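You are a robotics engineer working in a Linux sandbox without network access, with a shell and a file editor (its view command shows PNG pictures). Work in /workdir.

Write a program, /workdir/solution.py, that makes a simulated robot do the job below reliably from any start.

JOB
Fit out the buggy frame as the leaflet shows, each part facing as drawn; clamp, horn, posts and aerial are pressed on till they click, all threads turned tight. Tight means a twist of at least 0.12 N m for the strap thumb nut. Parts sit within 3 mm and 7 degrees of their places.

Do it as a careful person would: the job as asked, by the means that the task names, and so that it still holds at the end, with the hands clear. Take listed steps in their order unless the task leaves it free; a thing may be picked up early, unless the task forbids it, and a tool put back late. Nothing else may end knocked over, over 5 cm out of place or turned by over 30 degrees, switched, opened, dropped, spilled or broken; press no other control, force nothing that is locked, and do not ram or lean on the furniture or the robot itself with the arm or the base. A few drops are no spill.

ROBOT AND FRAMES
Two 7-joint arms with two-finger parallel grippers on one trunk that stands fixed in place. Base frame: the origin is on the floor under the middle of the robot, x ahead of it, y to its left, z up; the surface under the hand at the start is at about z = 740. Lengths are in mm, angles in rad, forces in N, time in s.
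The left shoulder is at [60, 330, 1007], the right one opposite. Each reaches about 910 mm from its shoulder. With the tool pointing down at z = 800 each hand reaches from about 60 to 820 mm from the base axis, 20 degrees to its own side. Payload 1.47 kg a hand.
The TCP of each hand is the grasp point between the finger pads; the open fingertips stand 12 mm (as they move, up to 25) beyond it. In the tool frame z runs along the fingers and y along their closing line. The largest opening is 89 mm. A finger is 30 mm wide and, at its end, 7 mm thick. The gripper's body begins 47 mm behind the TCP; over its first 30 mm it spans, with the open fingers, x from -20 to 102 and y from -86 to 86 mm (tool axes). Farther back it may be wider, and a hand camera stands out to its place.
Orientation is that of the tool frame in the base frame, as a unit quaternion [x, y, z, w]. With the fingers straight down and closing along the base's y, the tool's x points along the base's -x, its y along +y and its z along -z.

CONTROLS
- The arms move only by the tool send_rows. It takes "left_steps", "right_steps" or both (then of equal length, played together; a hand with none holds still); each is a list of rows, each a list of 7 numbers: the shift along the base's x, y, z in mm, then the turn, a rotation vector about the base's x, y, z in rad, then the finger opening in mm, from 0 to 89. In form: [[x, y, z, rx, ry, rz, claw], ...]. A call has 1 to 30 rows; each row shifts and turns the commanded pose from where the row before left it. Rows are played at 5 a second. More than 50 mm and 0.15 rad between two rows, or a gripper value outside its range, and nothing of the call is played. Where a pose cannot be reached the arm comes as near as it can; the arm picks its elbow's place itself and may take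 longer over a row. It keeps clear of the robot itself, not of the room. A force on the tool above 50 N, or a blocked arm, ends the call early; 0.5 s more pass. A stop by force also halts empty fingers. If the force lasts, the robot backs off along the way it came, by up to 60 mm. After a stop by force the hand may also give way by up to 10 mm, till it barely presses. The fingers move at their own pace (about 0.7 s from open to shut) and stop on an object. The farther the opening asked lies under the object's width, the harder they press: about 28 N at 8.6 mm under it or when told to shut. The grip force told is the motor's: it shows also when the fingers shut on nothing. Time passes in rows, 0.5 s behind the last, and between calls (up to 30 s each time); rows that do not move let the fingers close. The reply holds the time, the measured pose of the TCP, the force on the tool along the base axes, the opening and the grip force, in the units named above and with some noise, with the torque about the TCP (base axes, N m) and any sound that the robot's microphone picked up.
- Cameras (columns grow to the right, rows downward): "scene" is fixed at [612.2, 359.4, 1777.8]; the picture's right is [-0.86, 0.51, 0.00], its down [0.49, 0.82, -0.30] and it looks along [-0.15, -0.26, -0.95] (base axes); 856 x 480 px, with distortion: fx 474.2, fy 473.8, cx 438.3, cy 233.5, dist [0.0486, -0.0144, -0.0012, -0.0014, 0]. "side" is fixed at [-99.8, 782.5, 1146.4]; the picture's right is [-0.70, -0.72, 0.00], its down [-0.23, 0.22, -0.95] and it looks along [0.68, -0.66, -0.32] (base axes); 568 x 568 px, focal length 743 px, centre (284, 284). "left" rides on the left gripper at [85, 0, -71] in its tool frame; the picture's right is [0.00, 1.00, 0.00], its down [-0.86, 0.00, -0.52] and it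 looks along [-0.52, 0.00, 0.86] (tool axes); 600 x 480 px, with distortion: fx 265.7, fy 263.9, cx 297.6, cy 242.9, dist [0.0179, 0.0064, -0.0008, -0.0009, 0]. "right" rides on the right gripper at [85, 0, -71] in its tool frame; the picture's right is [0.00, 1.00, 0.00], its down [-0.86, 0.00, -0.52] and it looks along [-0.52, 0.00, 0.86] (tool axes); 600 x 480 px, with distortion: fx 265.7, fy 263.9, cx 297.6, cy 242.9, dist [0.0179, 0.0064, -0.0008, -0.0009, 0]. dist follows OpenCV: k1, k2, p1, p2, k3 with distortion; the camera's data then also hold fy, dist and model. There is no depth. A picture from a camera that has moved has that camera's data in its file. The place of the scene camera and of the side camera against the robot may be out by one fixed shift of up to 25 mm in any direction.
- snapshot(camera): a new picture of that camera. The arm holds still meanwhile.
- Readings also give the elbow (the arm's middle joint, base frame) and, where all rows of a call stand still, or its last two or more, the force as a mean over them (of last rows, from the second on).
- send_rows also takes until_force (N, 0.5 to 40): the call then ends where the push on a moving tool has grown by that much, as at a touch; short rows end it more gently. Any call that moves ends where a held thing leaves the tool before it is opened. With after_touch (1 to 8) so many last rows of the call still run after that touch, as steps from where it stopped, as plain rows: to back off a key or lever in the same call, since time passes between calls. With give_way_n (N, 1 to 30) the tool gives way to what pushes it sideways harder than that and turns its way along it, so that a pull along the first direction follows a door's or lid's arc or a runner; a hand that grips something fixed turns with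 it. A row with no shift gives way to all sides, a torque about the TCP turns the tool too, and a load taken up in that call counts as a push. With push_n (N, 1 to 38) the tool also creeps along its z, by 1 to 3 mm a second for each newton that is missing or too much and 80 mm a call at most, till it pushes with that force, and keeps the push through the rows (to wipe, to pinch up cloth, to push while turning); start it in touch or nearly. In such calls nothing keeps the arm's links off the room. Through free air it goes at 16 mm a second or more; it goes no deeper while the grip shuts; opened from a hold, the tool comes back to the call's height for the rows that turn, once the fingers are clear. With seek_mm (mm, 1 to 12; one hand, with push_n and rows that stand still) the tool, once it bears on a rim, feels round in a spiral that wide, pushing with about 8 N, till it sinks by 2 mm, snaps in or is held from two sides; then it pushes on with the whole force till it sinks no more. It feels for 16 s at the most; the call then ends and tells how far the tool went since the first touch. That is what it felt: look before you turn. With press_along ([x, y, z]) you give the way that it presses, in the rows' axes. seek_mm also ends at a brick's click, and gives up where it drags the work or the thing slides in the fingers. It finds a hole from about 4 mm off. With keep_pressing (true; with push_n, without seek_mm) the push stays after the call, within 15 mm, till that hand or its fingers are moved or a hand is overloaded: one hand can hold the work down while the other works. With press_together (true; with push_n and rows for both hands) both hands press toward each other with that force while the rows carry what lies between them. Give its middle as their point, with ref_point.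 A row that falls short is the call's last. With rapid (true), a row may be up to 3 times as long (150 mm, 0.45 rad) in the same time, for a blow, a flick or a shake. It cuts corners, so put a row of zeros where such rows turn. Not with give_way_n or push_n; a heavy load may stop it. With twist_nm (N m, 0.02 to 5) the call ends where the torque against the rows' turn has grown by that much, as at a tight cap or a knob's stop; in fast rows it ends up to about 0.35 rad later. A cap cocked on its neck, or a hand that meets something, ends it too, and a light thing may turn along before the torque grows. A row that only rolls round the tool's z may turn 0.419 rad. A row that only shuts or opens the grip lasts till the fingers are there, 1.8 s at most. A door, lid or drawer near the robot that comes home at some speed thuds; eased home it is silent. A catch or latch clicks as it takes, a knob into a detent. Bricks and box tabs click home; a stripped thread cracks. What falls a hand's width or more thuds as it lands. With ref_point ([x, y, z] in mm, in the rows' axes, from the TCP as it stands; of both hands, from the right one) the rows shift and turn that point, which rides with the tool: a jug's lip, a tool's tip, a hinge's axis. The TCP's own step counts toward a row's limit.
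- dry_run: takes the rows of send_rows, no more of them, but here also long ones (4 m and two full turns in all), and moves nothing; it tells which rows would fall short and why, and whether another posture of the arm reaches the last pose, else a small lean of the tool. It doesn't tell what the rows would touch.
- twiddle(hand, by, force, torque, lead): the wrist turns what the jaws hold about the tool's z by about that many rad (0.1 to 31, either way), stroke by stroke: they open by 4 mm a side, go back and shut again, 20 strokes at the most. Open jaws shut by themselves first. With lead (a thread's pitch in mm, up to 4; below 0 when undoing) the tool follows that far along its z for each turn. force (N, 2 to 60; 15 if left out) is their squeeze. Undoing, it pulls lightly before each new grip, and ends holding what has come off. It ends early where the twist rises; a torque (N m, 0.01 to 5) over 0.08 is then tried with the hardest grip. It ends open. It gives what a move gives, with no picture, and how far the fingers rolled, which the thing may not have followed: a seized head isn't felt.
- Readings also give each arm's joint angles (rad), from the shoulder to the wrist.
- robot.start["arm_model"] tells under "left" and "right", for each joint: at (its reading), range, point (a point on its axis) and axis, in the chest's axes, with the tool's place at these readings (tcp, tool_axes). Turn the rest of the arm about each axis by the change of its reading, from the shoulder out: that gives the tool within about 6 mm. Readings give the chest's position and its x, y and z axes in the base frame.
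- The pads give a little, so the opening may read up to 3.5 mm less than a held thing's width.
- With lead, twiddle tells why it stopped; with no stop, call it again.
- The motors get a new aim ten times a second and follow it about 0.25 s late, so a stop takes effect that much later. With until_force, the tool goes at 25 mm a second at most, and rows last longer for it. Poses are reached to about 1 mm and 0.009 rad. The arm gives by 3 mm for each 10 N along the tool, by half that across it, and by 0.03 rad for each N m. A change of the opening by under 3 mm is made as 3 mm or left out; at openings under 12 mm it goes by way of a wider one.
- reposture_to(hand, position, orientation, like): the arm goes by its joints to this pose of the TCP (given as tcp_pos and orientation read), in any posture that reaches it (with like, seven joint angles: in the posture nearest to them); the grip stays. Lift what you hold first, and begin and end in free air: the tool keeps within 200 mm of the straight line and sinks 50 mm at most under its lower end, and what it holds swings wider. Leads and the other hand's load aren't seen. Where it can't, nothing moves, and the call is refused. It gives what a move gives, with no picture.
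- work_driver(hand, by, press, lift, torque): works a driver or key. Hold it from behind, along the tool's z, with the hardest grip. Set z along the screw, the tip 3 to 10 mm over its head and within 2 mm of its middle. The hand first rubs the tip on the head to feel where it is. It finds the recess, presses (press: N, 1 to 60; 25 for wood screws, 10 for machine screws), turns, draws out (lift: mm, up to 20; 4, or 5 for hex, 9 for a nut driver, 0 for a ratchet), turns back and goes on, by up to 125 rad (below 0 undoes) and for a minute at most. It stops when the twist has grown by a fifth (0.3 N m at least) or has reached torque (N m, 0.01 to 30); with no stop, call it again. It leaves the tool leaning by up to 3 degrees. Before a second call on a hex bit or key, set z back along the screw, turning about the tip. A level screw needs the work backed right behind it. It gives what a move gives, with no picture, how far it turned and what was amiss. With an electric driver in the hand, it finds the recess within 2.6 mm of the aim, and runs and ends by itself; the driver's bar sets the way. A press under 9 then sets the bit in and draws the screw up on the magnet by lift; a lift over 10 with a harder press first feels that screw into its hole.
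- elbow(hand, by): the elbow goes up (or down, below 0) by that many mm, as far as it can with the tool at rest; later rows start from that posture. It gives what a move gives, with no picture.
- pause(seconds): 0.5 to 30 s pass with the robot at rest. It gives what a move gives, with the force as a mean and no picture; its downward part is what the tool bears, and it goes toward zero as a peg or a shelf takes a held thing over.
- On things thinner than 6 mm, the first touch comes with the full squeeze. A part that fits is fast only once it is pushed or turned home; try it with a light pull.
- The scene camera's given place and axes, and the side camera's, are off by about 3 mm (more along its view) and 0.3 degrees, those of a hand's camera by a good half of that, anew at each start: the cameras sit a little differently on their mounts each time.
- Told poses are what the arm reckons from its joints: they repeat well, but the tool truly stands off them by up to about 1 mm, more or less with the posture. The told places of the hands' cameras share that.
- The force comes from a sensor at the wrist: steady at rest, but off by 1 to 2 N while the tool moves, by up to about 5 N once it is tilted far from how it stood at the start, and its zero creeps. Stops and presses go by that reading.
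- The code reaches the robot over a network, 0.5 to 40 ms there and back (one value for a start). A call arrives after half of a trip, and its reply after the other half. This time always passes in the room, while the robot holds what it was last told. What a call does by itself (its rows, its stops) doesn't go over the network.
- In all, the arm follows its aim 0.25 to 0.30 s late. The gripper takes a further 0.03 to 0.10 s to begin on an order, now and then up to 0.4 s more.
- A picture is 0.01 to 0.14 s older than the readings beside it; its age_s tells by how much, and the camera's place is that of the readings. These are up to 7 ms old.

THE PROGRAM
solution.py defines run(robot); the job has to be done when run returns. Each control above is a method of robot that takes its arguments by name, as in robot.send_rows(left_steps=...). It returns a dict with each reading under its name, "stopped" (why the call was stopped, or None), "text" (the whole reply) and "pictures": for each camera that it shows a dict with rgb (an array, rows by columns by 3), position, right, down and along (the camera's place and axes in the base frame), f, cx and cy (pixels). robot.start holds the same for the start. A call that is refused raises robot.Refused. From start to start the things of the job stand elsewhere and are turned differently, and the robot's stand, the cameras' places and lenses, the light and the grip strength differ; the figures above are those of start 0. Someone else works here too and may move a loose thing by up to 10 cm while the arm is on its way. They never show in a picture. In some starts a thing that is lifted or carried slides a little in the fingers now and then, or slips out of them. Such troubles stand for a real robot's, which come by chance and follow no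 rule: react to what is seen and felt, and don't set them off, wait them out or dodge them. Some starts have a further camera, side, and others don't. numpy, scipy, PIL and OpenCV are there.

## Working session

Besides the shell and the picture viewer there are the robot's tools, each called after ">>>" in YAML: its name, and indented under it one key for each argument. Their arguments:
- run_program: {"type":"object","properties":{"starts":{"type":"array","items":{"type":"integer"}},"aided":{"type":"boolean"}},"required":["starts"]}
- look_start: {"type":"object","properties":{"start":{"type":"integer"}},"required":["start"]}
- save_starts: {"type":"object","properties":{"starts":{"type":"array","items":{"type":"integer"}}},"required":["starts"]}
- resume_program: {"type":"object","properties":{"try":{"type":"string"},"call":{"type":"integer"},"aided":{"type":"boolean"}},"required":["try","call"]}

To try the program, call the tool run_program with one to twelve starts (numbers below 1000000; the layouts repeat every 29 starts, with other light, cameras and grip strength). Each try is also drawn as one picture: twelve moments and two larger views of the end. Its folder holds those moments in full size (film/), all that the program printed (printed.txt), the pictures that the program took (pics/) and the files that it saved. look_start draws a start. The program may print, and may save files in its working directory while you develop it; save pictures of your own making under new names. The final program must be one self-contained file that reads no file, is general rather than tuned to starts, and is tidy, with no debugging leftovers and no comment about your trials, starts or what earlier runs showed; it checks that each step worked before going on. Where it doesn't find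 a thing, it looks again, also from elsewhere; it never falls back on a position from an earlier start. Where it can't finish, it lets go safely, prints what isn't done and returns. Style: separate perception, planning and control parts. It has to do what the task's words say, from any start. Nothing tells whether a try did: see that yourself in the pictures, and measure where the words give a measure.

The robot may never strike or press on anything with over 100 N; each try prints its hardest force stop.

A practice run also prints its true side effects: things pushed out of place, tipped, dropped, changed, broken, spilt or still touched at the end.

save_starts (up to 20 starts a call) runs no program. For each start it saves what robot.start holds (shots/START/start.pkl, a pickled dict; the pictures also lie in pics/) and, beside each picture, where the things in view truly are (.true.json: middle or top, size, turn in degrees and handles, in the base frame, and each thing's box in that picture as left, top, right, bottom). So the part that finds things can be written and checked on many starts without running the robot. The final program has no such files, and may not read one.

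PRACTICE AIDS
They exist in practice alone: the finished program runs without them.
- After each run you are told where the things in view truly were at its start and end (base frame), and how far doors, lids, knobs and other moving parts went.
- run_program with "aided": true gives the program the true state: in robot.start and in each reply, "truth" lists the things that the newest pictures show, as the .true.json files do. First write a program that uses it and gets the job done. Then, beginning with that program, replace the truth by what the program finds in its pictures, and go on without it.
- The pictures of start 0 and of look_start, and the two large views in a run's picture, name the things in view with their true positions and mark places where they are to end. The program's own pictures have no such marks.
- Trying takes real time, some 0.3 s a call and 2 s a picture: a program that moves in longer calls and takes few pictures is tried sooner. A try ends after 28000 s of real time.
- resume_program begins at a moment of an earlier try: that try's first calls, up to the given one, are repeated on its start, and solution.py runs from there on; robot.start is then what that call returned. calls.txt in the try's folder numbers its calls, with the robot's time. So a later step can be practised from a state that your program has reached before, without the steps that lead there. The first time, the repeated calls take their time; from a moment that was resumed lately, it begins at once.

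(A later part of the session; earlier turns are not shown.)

```bash
cd /workdir && cat dev/src/f_control.py | sed -n 400,800p
```

```text
        raise Mishap(f"there is no way to take the {thing.name} to its seat from where it was")

    def drag(self, thing):
        """Draws a hemmed-in thing into the open with the tips of the shut fingers, to be looked for anew."""
        try:
            if way := thing.score > 0.48 and way_out(self.hands.values(), self.scene, thing):
                hand, tool, shift = way
                note("drag", hand.side, tool[:3, 3].round(), shift.round())  # DEV
                self.travel(hand, shifted(tool, 50 * Z), 0)
                hand.go(shifted(tool, 8 * Z))
                if hand.feel(shifted(tool, -6 * Z), 3, 1.5):
                    hand.play(between(hand.tool, shifted(hand.tool, shift), step=4), push_n=5)
                    thing.place = shifted(thing.place, shift)
                note("dragged", hand.tool[:3, 3].round(), brief(hand.reply))  # DEV
                hand.go(shifted(hand.tool, 50 * Z), step=12)
        finally:
            self.scene.forget(thing)

    def approach(self, thing, step):
        """Brings a hand over the thing and measures where that lies; gives the leg to go with it."""
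        if studied := self.scene.unsettled(thing):
            self.study(thing)
        leg = self.plan(thing, step)
        for _ in range(4):
            hand, before = self.hands[leg.side], thing.place
            over, terrain = leg.source @ leg.grip @ pose(-60 * Z), Terrain(self.scene, thing)
            claws = np.minimum(leg.width + np.array([34, 24, PLAY, 6]), 89)
            self.travel(hand, over, next((c for c in claws if terrain.gaps(over[None], c) > 4), claws[-1]))
            view = hand.look()
            self.scene.review(view, thing.middle, thing)
            if not self.scene.refit(thing, [view]):
                self.lose(thing, [view])
            note_fit("lying", Fit(thing.place, thing.score), before, thing.middle); note(true_places(self, thing))  # DEV
            leg.source = thing.place @ inverse(before) @ leg.source
            if not studied and (studied := self.scene.seems_tilted(thing, view)):
                note("seems tilted")  # DEV
                self.study(thing)
            elif (np.linalg.norm(thing.place[:3, 3] - before[:3, 3]) < 12 and angle_between(thing.place, before) < 0.2
                  and Terrain(self.scene, thing).room(leg.source @ leg.grip, leg.width)):
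                return leg
            leg = self.plan(thing, step)
        self.scene.forget(thing)
        raise Mishap(f"no grip on the {thing.name} holds good")

    def grasp(self, thing, leg):
        """Goes down to a thing and grips it; gives the hand, and the load that it felt while empty."""
        hand, goal = self.hands[leg.side], leg.source @ leg.grip
        note(f"== {thing.name}: {leg.side} w{leg.width:.1f} last {leg.last} square {leg.square} cost {leg.cost:.1f} t={hand.reply['clock']}", [round(np.degrees(np.arccos(np.clip(-(p @ leg.grip)[2, 2], -1, 1)))) for p in (leg.source, leg.target)], end=" ")  # DEV
        wide = leg.width + Terrain(self.scene, thing).room(goal, leg.width)
        hand.go(goal @ pose(-45 * Z), wide)
        unloaded = hand.load
        touched = hand.feel(goal, 4, 4)
        if np.linalg.norm(hand.tool[:3, 3] - goal[:3, 3]) < 3:
            if touched:
                hand.go(shifted(hand.tool, 0.8 * Z))
            hand.grip(0)
            note("grip", hand.opening, touched)  # DEV
            least = leg.width - min(4, leg.width / 2) if leg.square else 2
            if least < hand.opening < leg.width + 2.5:
                off = carry(inverse(hand.tool), goal[:3, 3]) * (1, 0, 1)
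                hand.thing, hand.hold = thing, pose(off) @ inverse(leg.grip)
                hand.width, hand.square = leg.width if leg.square else hand.opening + 1, leg.square
                if not leg.square:  # the fingers have drawn it to their middle
                    hand.hold[1, 3] -= carry(hand.hold, thing.kind.shape.middle)[1]
                hand.anchor = hand.hold
                return hand, unloaded
            hand.grip(wide)
        note("missed by", (hand.tool[:3, 3] - goal[:3, 3]).round(1))  # DEV
        self.shunned.append(goal)
        self.scene.forget(thing)
        hand.go(hand.tool @ pose(-60 * Z))
        raise Mishap(f"the fingers missed the {thing.name}")

    def lift(self, hand, unloaded):
        """Lifts the thing that was just gripped, and measures how it is held."""
        thing, gripping = hand.thing, hand.tool
        hand.go(shifted(gripping, 16 * Z), step=6)
        note(f"weight {unloaded - hand.load:.1f}", end=" ")  # DEV
        if unloaded - hand.load > thing.kind.weight + 2:
            self.shunned.append(gripping)
            hand.go(gripping, step=6)
            self.let_go(hand)
            self.check_frame(hand.look(), thing.middle, 3)
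            raise Mishap(f"something else comes up with the {thing.name}")
        hand.go(shifted(gripping, 45 * Z))
        self.check_hold(hand, hand.look())

    def steady(self, hand):
        """Lets a round thing roll to rest between the fingers, and draws it back to their middle."""
        room = Terrain(self.scene, hand.thing).room(hand.tool, hand.width)
        hand.play([hand.tool] * 8, hand.width + max(room, RELEASE))
        hand.grip(0)
        note("steadied", room, hand.opening, hand.reply[hand.side + "_contact_force"])  # DEV

    def let_go(self, hand):
        """Opens a little till the thing is at rest, then as far as there is room, and backs off."""
        room = Terrain(self.scene, hand.thing).room(hand.tool, hand.width)
        hand.thing = None
        hand.play([hand.tool] * 6, hand.width + 3)
        if room > RELEASE:
            hand.grip(hand.width + room)
        hand.play([hand.tool @ pose(-back * Z) for back in (5, 15, 35, 60, 60)])

    def put(self, hand, target):
        """Sets the held thing down on the table."""
        self.travel(hand, shifted(target, 30 * Z) @ inverse(hand.hold))
        view = hand.look()
        self.scene.review(view, hand.thing.middle, hand.thing)
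        self.check_hold(hand, view)
        goal = target @ inverse(hand.hold)
        if not hand.feel(shifted(goal, 6 * Z), 5, 4):
            hand.feel(shifted(goal, -2 * Z), 3, 1)
        note("put", (hand.tool[:3, 3] - goal[:3, 3]).round(1))  # DEV
        self.let_go(hand)

    def put_aside(self, hand, target):
        """Sets the held thing down on the table, and looks how it came to rest."""
        thing = hand.thing
        self.put(hand, target)
        self.scene.forget(thing)
        views = self.look_twice(thing.middle)
        for found in self.scene.find([thing.name], views, ROUGH.around(thing.middle, 50), 0.55, usual=False):
            self.scene.refit(found, views)
            self.scene.lost[thing.name].pop()
            note("rests", round(found.score, 2), found.place[2, :3].round(2), true_places(self, found))  # DEV


class Job(Handler):
    """Fits the parts one after the other."""

    def aim(self, hand, step, variant, play):
        """Measures the frame and the held thing in one view; gives the tool's pose that seats the thing."""
        view = hand.look()
        if not self.check_frame(view, self.scene.seat(step)[:3, 3], play) and play > 1:
            self.find_frame()
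            raise Mishap("the frame is not where it was")
        self.check_hold(hand, view)
        if play > 1:
            self.check_height(hand, step.seat[:3, 3])
        return self.scene.seat(step) @ variant @ inverse(hand.hold)

    def align(self, hand, step, variant):
        """Brings the held thing right over its seat; gives the tool's pose that seats it."""
        self.travel(hand, shifted(self.scene.seat(step) @ variant, (step.entry + 25) * Z) @ inverse(hand.hold))
        goal = self.aim(hand, step, variant, 3)
        for _ in range(3):
            hand.go(shifted(goal, (step.entry + 4) * Z))
            goal = self.aim(hand, step, variant, 0.5)
            if np.linalg.norm(hand.tool[:2, 3] - goal[:2, 3]) < 0.8 and angle_between(hand.tool, goal) < 0.02:
                break
        return goal

    @staticmethod
    def probe(hand, step, goal):
        """Lowers the held thing at its seat, and then round it, till it sinks in; tells whether it did.

        A nut sinks but little, so it is turned wherever it may be on, and a light pull tells whether it has taken.
        """
        sunk = {None: 3, "click": 0.65 * step.entry, "thread": step.entry + 0.3}[step.fastening]
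        spots = np.array(SPOTS) @ turn(Z * lean_and_yaw(goal)[1]).T
        least, best, unloaded = np.inf, np.zeros(3), hand.load
        for _ in range(13):
            number = np.argmin(np.linalg.norm(spots - best, axis=1) + 0.5 * np.linalg.norm(spots, axis=1))
            spot, spots = spots[number], np.delete(spots, number, 0)
            hand.hover(shifted(goal, spot + (step.entry + 3) * Z))
            note("over", (hand.tool[:2, 3] - goal[:2, 3]).round(1), end=" ")  # DEV
            hand.feel(shifted(goal, spot - 8 * Z), 3.5, 1.5)
            if sunk < hand.tool[2, 3] - goal[2, 3] < step.entry - 0.5:  # it is partly in, and may only rub
                note("rubs", round(hand.tool[2, 3] - goal[2, 3], 1), end=" ")  # DEV
                hand.feel(shifted(hand.tool, -8 * Z), 4, 1.5)
            height = hand.tool[2, 3] - goal[2, 3]
            note("down", (hand.tool[:3, 3] - goal[:3, 3]).round(1))  # DEV
            if step.fastening == "thread":
                if height < sunk:
                    hand.turn_on()
                if hand.tug(unloaded, 9 if height < sunk else 6):
                    return True
            elif height < sunk or hand.clicked:
                return True
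            if height > step.entry + 2.2:  # it meets the rim too early, so it has slid down in the fingers
                hand.anchor = hand.hold = pose(hand.tool[2, :3] * (step.entry - height - 1)) @ hand.hold
                break
            if height < least - 0.6:
                least, best = height, spot
            if step.fastening != "thread":
                hand.go(shifted(hand.tool, (step.entry + 3 - height) * Z), step=6)
        return False

    def lower(self, hand, step, variant):
        """Lowers the held thing into its seat; gives the tool's pose that would have it home."""
        for _ in range(2):
            if step.fastening == "thread":  # the wrist needs room for the nut's first turn
                wrist = hand.arm.solve((self.scene.seat(step) @ variant @ inverse(hand.hold))[None])[0][0, 6]
                variant = variant @ flat_pose(0, 0, 0, max(wrist - 0.2, 0))
            goal = self.align(hand, step, variant)
            if self.probe(hand, step, goal):
                return goal
            hand.go(shifted(hand.tool, 15 * Z), step=6)
        hand.square = False
        self.shunned.append(goal)
        raise Mishap(f"the {step.name} does not go into its seat")

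    def tighten(self, hand, step):
        """Turns the nut in the fingers down its stud; tells whether it went all the way and is tight."""
        nut, rolled = hand.thing, 0.0
        hand.thing, hand.claw = None, hand.width + 8
        for _ in range(5):
            stopped = hand.order("twiddle", hand=hand.side, by=31, force=15, torque=TIGHT, lead=PITCH)
            note("twiddled", (hand.tool[:3, 3] - self.scene.seat(step)[:3, 3]).round(1), brief(hand.reply))  # DEV
            rolled += hand.reply["fingers rolled"]
            if "torque" in str(stopped) and rolled > RUN_DOWN:
                hand.thing = nut
                self.let_go(hand)
                return True
            self.check_frame(hand.look(), nut.middle, 2)
            nut.place = self.scene.seat(step)
            hand.feel(tool_pose(nut.place[:3, 3] + (fingertip(hand.width) + 2.2) * Z,
                                lean_and_yaw(hand.tool)[1]), 4, 1.5)
        for _ in range(4):  # it binds: take it off again
            stopped = hand.order("twiddle", hand=hand.side, by=-31, force=15, torque=2 * TIGHT, lead=-PITCH)
            note("undone", (hand.tool[:3, 3] - self.scene.seat(step)[:3, 3]).round(1), hand.opening, brief(hand.reply))  # DEV
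            if hand.opening < hand.width + 2:
                hand.thing, hand.claw, hand.square = nut, 0, False
                hand.go(shifted(hand.tool, 30 * Z), step=6)
                break
        return False

    def press_crown(self, hand, step):
        """Presses a part home with the tips of the shut fingers."""
        tool = over_crown(hand.arm, hand.angles, carry(self.scene.seat(step), step.crown))
        self.travel(hand, shifted(tool, 35 * Z), 0)
        hand.hover(shifted(tool, (step.entry + 3) * Z))
        hand.feel(shifted(tool, -3 * Z), 3, 1.5)
        note("on crown", (hand.tool[:3, 3] - tool[:3, 3]).round(1))  # DEV
        hand.press(PRESS, 6)
        hand.play([shifted(hand.tool, rise * Z) for rise in (10, 25, 40)])
        hand.grip(60)

    def confirm(self, views, thing, step, height=0.0):
        """Measures a thing that was let go on its seat, so high over it; tells whether it sits right.

        A part that is yet to be pressed home may lean; a tall one is measured less closely against the frame.
        """
        self.check_frame(views[0], thing.middle, 3)
        seat = shifted(self.scene.seat(step), height * Z)
        most_off, most_lean = 3.3 if step.name in STAYS else 2.2, 0.2 if step.crown else 0.08
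        for last in (False, True):
            thing.place = seat
            seen = self.scene.refit(thing, views)
            off, lean, twist = thing.misfit(seat)
            note_fit("seated", Fit(thing.place, thing.score * seen), seat, thing.middle); note(true_places(self, thing))  # DEV
            if seen and off < most_off and twist < 0.075 and lean < most_lean:
                if last or (thing.score > 0.5 and (step.crown or not self.scene.seems_tilted(thing, views[0]))):
                    return True
            if not last:
                views = views + self.look_at(thing.middle, 170, views)
        if not seen:
            self.lose(thing, views)
        return False

    def seat(self, hand, target, step):
        """Sets the held thing into its seat and makes it fast."""
        thing, hand.clicked = hand.thing, False
        goal = self.lower(hand, step, inverse(self.scene.seat(step)) @ target)
        if step.fastening == "thread":
            done = self.tighten(hand, step)
        elif step.crown:
            hand.press(SETTLE, step.entry)
            height = np.clip(hand.tool[2, 3] - goal[2, 3], 1, 3)
            self.let_go(hand)
            if not hand.clicked and self.confirm([hand.look()], thing, step, height):
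                self.press_crown(hand, step)
            done = hand.clicked
        elif step.fastening == "click":
            hand.press(PRESS, 9)
            if not hand.clicked:  # it may only stand on the pin, and would fall
                hand.square = False
                self.shunned.append(goal)
                hand.go(shifted(hand.tool, 15 * Z), step=6)
                raise Mishap(f"the {thing.name} does not click")
            self.let_go(hand)
            done = True
        else:
            if thing.kind.turns == ROUND:
                self.steady(hand)
            self.let_go(hand)
            done = self.confirm([hand.look()], thing, step)
        self.conclude(hand, thing, step, done)

    def conclude(self, hand, thing, step, done):
        """Notes whether a thing is home; making it fast may have moved the frame."""
        thing.seated = done
        if step.fastening:
            if done:
                thing.place = self.scene.seat(step)
            self.check_frame(hand.look(), thing.middle, 3)
            note(true_places(self, thing))  # DEV
        if not done:
            raise Mishap(f"the {thing.name} is not home")

    def advance(self, step):
        """Takes a step's part one leg on its way."""
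        if self.holder:
            leg = self.plan(self.holder.thing, step)
        else:
            if all(thing.seated for thing in self.scene.named(step.name)):
                self.hunt(step.name)
            thing = min((thing for thing in self.scene.named(step.name) if not thing.seated),
                        key=lambda thing: np.linalg.norm(thing.middle - self.scene.seat(step)[:3, 3]))
            leg = self.approach(thing, step)
            self.scene.haunts = [Thing(thing.name, place) for place in (thing.place, self.scene.seat(step))]
            on_stud = step.fastening == "thread" and thing.misfit(self.scene.seat(step))[0] < step.entry + 1
            hand, unloaded = self.grasp(thing, leg)
            if on_stud and leg.last and hand.tug(unloaded, 6):
                self.conclude(hand, thing, step, self.tighten(hand, step))
                return
            self.lift(hand, unloaded)
        if leg.last:
            self.seat(self.holder, leg.target, step)
        else:
            self.put_aside(self.holder, leg.target)

    def fitted(self, step):
        """The thing that is in a step's seat, if there is one."""
        return next((thing for thing in self.scene.named(step.name)
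                     if thing.seated and thing.misfit(self.scene.seat(step))[0] < 10), None)

    def recover(self, step, mishap):
        """Tells of a mishap, and gives up a thing that has left the fingers with it."""
        print(f"{step.name}: {mishap}")
        note(*[__import__("traceback").format_exc()] * (not isinstance(mishap, Mishap)), end="")  # DEV
        if (hand := self.holder) and not hand.still_holds():
            self.scene.forget(hand.thing)
            hand.thing = None

    def fit(self, step):
        """Takes a step's part to its seat, anew after each mishap."""
        self.shunned = []
        for hand in self.hands.values():
            hand.arm.barred = []
        for _ in range(18):
            try:
                self.advance(step)
            except TROUBLES as mishap:
                self.recover(step, mishap)
            if self.fitted(step):
                return
        raise Mishap(f"the {step.name} could not be fitted")

    def recheck(self, step):
        """Sees to it that a part which stands loosely in its slot has stayed upright, or fits it anew."""
        for _ in range(4):
            try:
                thing = self.fitted(step)
                views = self.look_at(thing.middle, 170)
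                if not views or self.confirm(views, thing, step):
                    return
                thing.seated = False
                raise Mishap(f"the {thing.name} leans")
            except TROUBLES as mishap:
                self.recover(step, mishap)
            if not self.fitted(step):
                self.fit(step)
        raise Mishap(f"the {step.name} does not stay upright")

    def withdraw(self):
        """Puts down what is still held, and takes both hands clear."""
        for _ in range(3):
            try:
                if hand := self.holder:
                    leg = Planner(self.hands, self.scene, hand.thing, grips="skew").plan()
                    if leg and hand.still_holds():
                        self.put(hand, leg.target)
                    hand.thing = None
                for hand in self.hands.values():
                    self.park(hand)
                return
            except TROUBLES as mishap:
                print(f"withdrawing: {mishap}")


def run(robot):
    job = Job(robot)
    tasks = [(job.fit, step) for step in STEPS] + [(job.recheck, step) for step in STEPS if step.name in STAYS]
    try:
        job.survey()
        while tasks:
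            task, step = tasks[0]
            task(step)
            tasks.pop(0)
    except TROUBLES as mishap:
        print(f"Giving up: {mishap}.")
    job.withdraw()
    undone = dict.fromkeys(step.name for _, step in tasks)
    print(f"Not done: {', '.join(undone)}." if undone else "All parts are fitted.")
```

```bash
cd /workdir && cat dev/offl.py; cat dev/build.sh; cat dev/sum.sh; ls dev; ls runs | tail -30
```

```text
"""views from a final run's pictures"""
from lib import *
def pics(run): return sorted(glob.glob(f'/workdir/runs/{run}/pics/*.png'),key=lambda p:int(os.path.basename(p).split('_')[0]))
def tool_of(p):
    cam=pose(p['position'],Rotation.from_matrix(np.array([p['right'],p['down'],p['along']]).T).as_matrix())
    return cam@inverse(TOLD)
TOLD=pose((85, 0, -70.7), turn(-0.5433 * Y) @ turn(np.pi / 2 * Z))
class Run:
    def __init__(s,run):
        s.P=[p for p in pics(run) if not os.path.basename(p).startswith('000')]; s.cams={'left':Camera(),'right':Camera()}; s.survey=[]
        for side in s.cams:
            own=[s.view(int(os.path.basename(p).split('_')[0])) for p in s.P[:12] if side in p]
            s.cams[side].calibrate(own); s.survey+=own
    def view(s,n,opening=88.8):
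        path=next(p for p in s.P if int(os.path.basename(p).split('_')[0])==n); p=loadpic(path)
        return View(p,s.cams['left' if 'left' in path else 'right'],tool_of(p),opening)
# build.sh            -> final program (lines marked "# DEV" are left out)
# build.sh dev [RESUME [ONLY]] -> with the hook
cd /workdir
if [ -z "$1" ]; then cat dev/src/*.py | grep -v '# DEV$' > solution.py
else cat dev/src/*.py > solution.py
  R=None; [ -n "$2" ] && [ "$2" != "-" ] && R="'/workdir/runs/$2.pkl'"
  printf '\n\nRESUME=%s\nONLY=%s\n' "$R" "${3:-None}" >> solution.py; cat dev/hook.py >> solution.py; [ -n "$EXTRA" ] && cat dev/$EXTRA >> solution.py
fi
python3 -c "import ast;ast.parse(open('/workdir/solution.py').read())"; wc -l solution.py
# sum.sh RUN: mishaps of each start, short
for d in /workdir/runs/$1_start*; do echo "=== ${d##*start}"; grep -a '^!!\|^DROPPED\|passed its limit' $d/log.txt | sed -E 's/.*passed its limit at ([0-9]+).*/FORCE \1/; s/ \(call [0-9]+\)//; s/^!! //; s/[a-z ]+: the //; s/ +/ /g' | grep -av 'moved in the\|slipped' | cut -c1-60 | uniq -c | sed -E 's/^ +1 //; s/^ +//' | tr '\n' '|'; echo; done
__pycache__
ba.py
both.sh
build.sh
dims.py
ed.py
ends.py
ex.py
exp1.py
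f_control_old.txt
final_v1.py
final_v2.py
final_v3.py
final_v4.py
final_v5.py
final_v6.py
geo.py
hook.py
joint.py
last_dev_build.py
leaf.py
lg.sh
lib.py
m.py
mont.py
offl.py
ortho.py
par.py
res060.py
res064.py
show.py
src
src_before_v2
src_before_v3
src_before_v4
src_before_v5
src_before_v6
src_before_v7
strip.py
sum.sh
t1.py
t2.py
t227.py
t227b.py
t227c.py
t3.py
t_199.py
t_211.py
t_217.py
t_217b.py
t_217c.py
t_217d.py
t_237.py
t_237s.py
t_239.py
t_243.py
t_244.py
t_249.py
t_252.py
t_all.py
t_axle.py
t_cal.py
t_cal2.py
t_col.py
t_col2.py
t_conf.py
t_cr.py
t_drift.py
t_finger.py
t_flip.py
t_flip2.py
t_frame.py
t_hand.py
t_held.py
t_horn.py
t_hull.py
t_leaf.py
t_look.py
t_loose.py
t_loose2.py
t_loose3.py
t_loose4.py
t_loose5.py
t_map.py
t_motor.py
t_ortho.py
t_over.py
t_pack.py
t_plan.py
t_refit.py
t_rests.py
t_rests2.py
t_round.py
t_slides.py
t_state.py
t_stay.py
t_stay2.py
t_stock.py
t_tip.py
t_tip2.py
t_wb.py
t_wb2.py
t_why.py
t_z.py
x_drop.py
x_dry.py
x_late.py
x_late2.py
x_live.py
x_press.py
x_short.py
x_slip.py
x_undo.py
064_start255
064_start256
064_start257
064_start258
064_start259
064_start260
064_start261
064_start262
064_start263
064_start264
065_start237
065_start244
065_start252
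065_start255
065_start258
065_start262
066_start265
066_start266
066_start267
066_start268
066_start269
066_start270
066_start271
066_start272
066_start273
066_start274
067_start266
067_start269
068_start266
069_start266
```

```bash
cd /workdir && ls runs/066_start269 runs/066_start269/pics | head -120 | tr '\n' ' '; cat runs/066_start269/printed.txt | head -30; head -80 runs/066_start269/calls.txt | cut -c1-160; cat dev/hook.py
```

```text
runs/066_start269: calls.txt film film.png pics printed.txt solution.py  runs/066_start269/pics: 000_left.json 000_left.png 000_right.json 000_right.png 000_scene.json 000_scene.png 000_side.json 000_side.png 007_left.json 007_left.png 009_left.json 009_left.png 011_left.json 011_left.png 014_left.json 014_left.png 016_left.json 016_left.png 019_left.json 019_left.png 024_right.json 024_right.png 027_right.json 027_right.png 030_right.json 030_right.png 033_right.json 033_right.png 035_right.json 035_right.png 038_right.json 038_right.png 042_right.json 042_right.png 049_right.json 049_right.png 053_right.json 053_right.png 055_right.json 055_right.png 064_right.json 064_right.png 072_left.json 072_left.png 076_left.json 076_left.png 081_left.json 081_left.png 084_left.json 084_left.png 088_left.json 088_left.png 093_left.json 093_left.png 096_left.json 096_left.png 099_left.json 099_left.png 103_left.json 103_left.png 106_left.json 106_left.png 109_left.json 109_left.png 112_left.json 112_left.png 116_left.json 116_left.png 119_left.json 119_left.png 122_left.json 122_left.png 125_left.json 125_left.png 129_left.json 129_left.png 132_left.json 132_left.png 135_left.json 135_left.png 138_left.json 138_left.png 142_left.json 142_left.png 145_left.json 145_left.png 148_left.json 148_left.png 151_left.json 151_left.png 155_left.json 155_left.png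 158_left.json 158_left.png 161_left.json 161_left.png 164_left.json 164_left.png 168_left.json 168_left.png 171_left.json 171_left.png 174_left.json 174_left.png 177_left.json 177_left.png 181_left.json 181_left.png 184_left.json 184_left.png 187_left.json receiver: there is no way to take the receiver to its seat from where it was
receiver: there is no way to take the receiver to its seat from where it was
receiver: there is no way to take the receiver to its seat from where it was
receiver: there is no way to take the receiver to its seat from where it was
receiver: there is no way to take the receiver to its seat from where it was
receiver: there is no way to take the receiver to its seat from where it was
receiver: there is no way to take the receiver to its seat from where it was
receiver: there is no way to take the receiver to its seat from where it was
receiver: there is no way to take the receiver to its seat from where it was
receiver: there is no way to take the receiver to its seat from where it was
receiver: there is no way to take the receiver to its seat from where it was
receiver: there is no way to take the receiver to its seat from where it was
receiver: there is no way to take the receiver to its seat from where it was
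receiver: there is no way to take the receiver to its seat from where it was
receiver: there is no way to take the receiver to its seat from where it was
receiver: there is no way to take the receiver to its seat from where it was
receiver: there is no way to take the receiver to its seat from where it was
receiver: there is no way to take the receiver to its seat from where it was
Giving up: the receiver could not be fitted.
Not done: receiver, controller, motor, pack, horn, clamp, buffer, strap, brace, nut, tall stay, short stay, post, aerial.
1 1.4 s elbow
2 8.0 s send_rows
3 12.8 s send_rows
4 14.6 s send_rows
5 14.6 s snapshot
6 16.8 s send_rows
7 16.9 s snapshot
8 19.0 s send_rows
9 19.1 s snapshot
10 21.3 s send_rows
11 21.3 s snapshot
12 24.9 s send_rows
13 24.9 s snapshot
14 27.3 s send_rows
15 27.3 s snapshot
16 30.4 s send_rows
17 37.0 s send_rows
18 41.8 s send_rows
19 41.8 s snapshot
20 44.0 s send_rows
21 44.0 s snapshot
22 45.2 s elbow
23 47.5 s send_rows
24 47.5 s snapshot
25 49.9 s send_rows
26 49.9 s snapshot
27 53.5 s send_rows
28 53.5 s snapshot
29 55.7 s send_rows
30 55.8 s snapshot
31 81.3 s dry_run
32 83.5 s send_rows
33 83.6 s snapshot
34 84.8 s send_rows
35 87.8 s send_rows
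36 89.0 s send_rows
37 90.3 s send_rows
38 91.3 s send_rows
39 91.3 s snapshot
40 91.7 s dry_run
41 95.6 s send_rows
42 95.7 s snapshot
43 96.9 s send_rows
44 97.0 s snapshot
45 98.2 s send_rows
46 99.1 s send_rows
47 100.1 s send_rows
48 102.5 s send_rows
49 104.3 s send_rows
50 105.5 s send_rows
51 107.0 s send_rows
52 107.0 s snapshot
53 110.8 s dry_run
54 114.8 s send_rows
55 115.8 s elbow
56 115.9 s dry_run
57 120.6 s send_rows
58 120.6 s snapshot
59 129.3 s dry_run
60 134.6 s send_rows
61 134.7 s snapshot
62 159.9 s elbow
63 160.0 s dry_run
64 162.7 s send_rows
65 162.7 s snapshot
66 163.1 s dry_run
67 164.1 s send_rows
68 164.2 s snapshot
69 164.4 s dry_run
70 170.3 s send_rows
71 170.3 s snapshot
72 200.2 s elbow
73 200.3 s dry_run
74 201.9 s send_rows
75 201.9 s snapshot
76 202.4 s dry_run
77 203.4 s send_rows
78 203.4 s snapshot
79 203.7 s dry_run
80 209.6 s send_rows


# ---- dev hook (not part of the final program)
import pickle as _pk, traceback as _tb, time as _time, builtins as _b
np.set_printoptions(suppress=True,linewidth=200)
_looks=[]; _job=[]; _log=open('log.txt','w'); _calls=[0]
def note(*a,end='\n'): _b.print(*a,end=end,file=_log,flush=True)
_np=[0]
def print(*a,**k):
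    note('\n!!',*a,f'(call {_calls[0]})'); _np[0]+=1
    if _np[0]<6 or str(a[0]).startswith(('All','Not','Giv')): _b.print(*[str(x)[:110] for x in a],**k)
def note_fit(name,fit,before,near):
    change=fit.place@inverse(before)
    note(f"{name} {fit.share:.2f}",*(carry(change,near)-near).round(1),"|",*np.degrees(rotvec_of(change[:3,:3])).round(1),end="; ")
def brief(r): return ' / '.join(l for l in r['text'].split('\n') if not l.startswith(('left_','right_','chest','clock','truth','left joints','right joints')))[:500]
_TRUE={'servo':'steering servo','receiver':'receiver','controller':'speed controller','motor':'buggy motor','pack':'drive pack','horn':'servo horn','clamp':'motor clamp','buffer':'front buffer','strap':'pack strap','brace':'buffer brace','nut':'strap thumb nut','tall stay':'tall blue damper stay','short stay':'short red damper stay','post':'body post'}
_truth=[[]]
def true_places(job,thing):
    T=[t for t in _truth[0] if t['name']==_TRUE.get(thing.name)]
    if not T: return ''
    t=min(T,key=lambda t:np.linalg.norm(thing.middle-t['centre']))
    c=carry(thing.place,thing.kind.shape.corners); tilt=np.degrees(np.arccos(np.clip(thing.place[2,2],-1,1)))
    return f"TRUE {(t['centre']-thing.middle).round(1)} tilt {t.get('tilt')}/{tilt:.0f} yaw {t['yaw']}/{np.degrees(yaw_of(thing.place)):.0f}"
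class _Counting:
    def __init__(s,robot,start): s._r=robot; s.start=start; s.Refused=robot.Refused
    def __getattr__(s,name):
        f=getattr(s._r,name)
        def g(**k):
            _calls[0]+=1
            r=f(**k)
            if r.get('truth'): _truth[0]=r['truth']
            if r.get('heard') and r['heard']!='snap': note(f'[call {_calls[0]} heard {r["heard"]}]')
            if r.get('stopped') and not any(w in r['stopped'] for w in ('as much as was asked','it sank and bears','torque asked')): note(f'[call {_calls[0]} {name} stopped: {r["stopped"]}]')
            return r
        return g
def _state(hand):
    sc=_job[0].scene
    return dict(things=[(t.name,t.place.copy(),t.score,t.seated) for t in sc.things] if sc else [],
                held=sc.things.index(hand.thing) if hand.thing else None,hold=None if hand.hold is None else hand.hold.copy())
_look=Hand.look
def _hlook(self):
    cam=copy.copy(self.camera)
    v=_look(self)
    _looks.append(dict(side=self.side,mount=cam.mount,table=cam.table,window=0.05,opening=self.opening,tool=self.tool,angles=self.angles,before=_state(self),truth=_truth[0]))
    note(f'#{len(_looks)-1}',end=' ')
    return v
Hand.look=_hlook
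_play=Hand.play
def _hplay(self,*a,**k):
    if _looks and 'after' not in _looks[-1]: _looks[-1]['after']=_state(_job[0].hands[_looks[-1]['side']])
    return _play(self,*a,**k)
Hand.play=_hplay
def _scene_dict(sc): return dict({k:v for k,v in sc.__dict__.items() if k not in('things','haunts')},leaflets=[(a.lows[0,1],a.highs[0,1],p) for a,p in sc.leaflets]) if sc else None
def _plain(r): return {k:v for k,v in r.items() if k!='pictures'}
_init=Job.__init__
_saved=_pk.load(open(RESUME,'rb')) if RESUME else None
def _jinit(self,robot):
    _init(self,_Counting(robot,_saved['start'] if _saved else robot.start)); _job.append(self)
Job.__init__=_jinit
def _checkpoint(job,label):
    hands={s:dict(cam=h.camera.__dict__,reply=_plain(h.reply),parked=h.parked,claw=h.claw,sag=h.sag) for s,h in job.hands.items()}
    _pk.dump(dict(start=_plain(job.robot.start),calls=_calls[0],scene=_scene_dict(job.scene),hands=hands,done=_done,
                  things=[(t.name,t.place,t.score,t.seated) for t in job.scene.things]),open(f'state{label}.pkl','wb'))
    note(f'<<state{label} call {_calls[0]} clock {max(h.reply["clock"] for h in job.hands.values())} real {_time.time()-_t0:.0f} cpu {_time.process_time():.0f}>>')
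_done=[]; _t0=_time.time()
_survey=Job.survey
def _hsurvey(self):
    if not _saved:
        _survey(self); note('missing',self.scene.missing()); return _checkpoint(self,'S')
    _calls[0]=_saved['calls']; _done.extend(_saved['done'])
    self.scene=Scene.__new__(Scene); self.scene.__dict__.update(_saved['scene']); self.scene.haunts=[]; self.scene.leaflets=[(leaflet_shape(a,b),p) for a,b,p in self.scene.leaflets]; self.scene.things=[Thing(*t) for t in _saved['things']]
    for t in self.scene.things: t.place=pose(t.place[:3,3],Rotation.from_matrix(t.place[:3,:3]).as_matrix())
    for s,h in self.hands.items():
        d=_saved['hands'][s]; h.camera.__dict__.update(d['cam']); h.sag=d.get('sag',0.); h.read(d['reply']); h.parked,h.claw=d['parked'],d['claw']
Job.survey=_hsurvey
_fit=Job.fit
def _hfit(self,step):
    i=[k for k,s in enumerate(STEPS) if s is step][0]
    if (i in _done and self.fitted(step)) or (ONLY is not None and i not in ONLY): return
    _fit(self,step); _done.append(i); _checkpoint(self,i)
Job.fit=_hfit
_recheck=Job.recheck
Job.recheck=lambda self,step: _recheck(self,step) if self.fitted(step) else None
_run=run
def run(robot):
    try: _run(robot)
    except Exception: note(_tb.format_exc()); _b.print(_tb.format_exc()[-300:])
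    finally:
        if _looks and 'after' not in _looks[-1]: _looks[-1]['after']=_state(_job[0].hands[_looks[-1]['side']])
        _pk.dump((_looks,_scene_dict(_job[0].scene),_plain(_job[0].robot.start)),open('looks.pkl','wb'))
```

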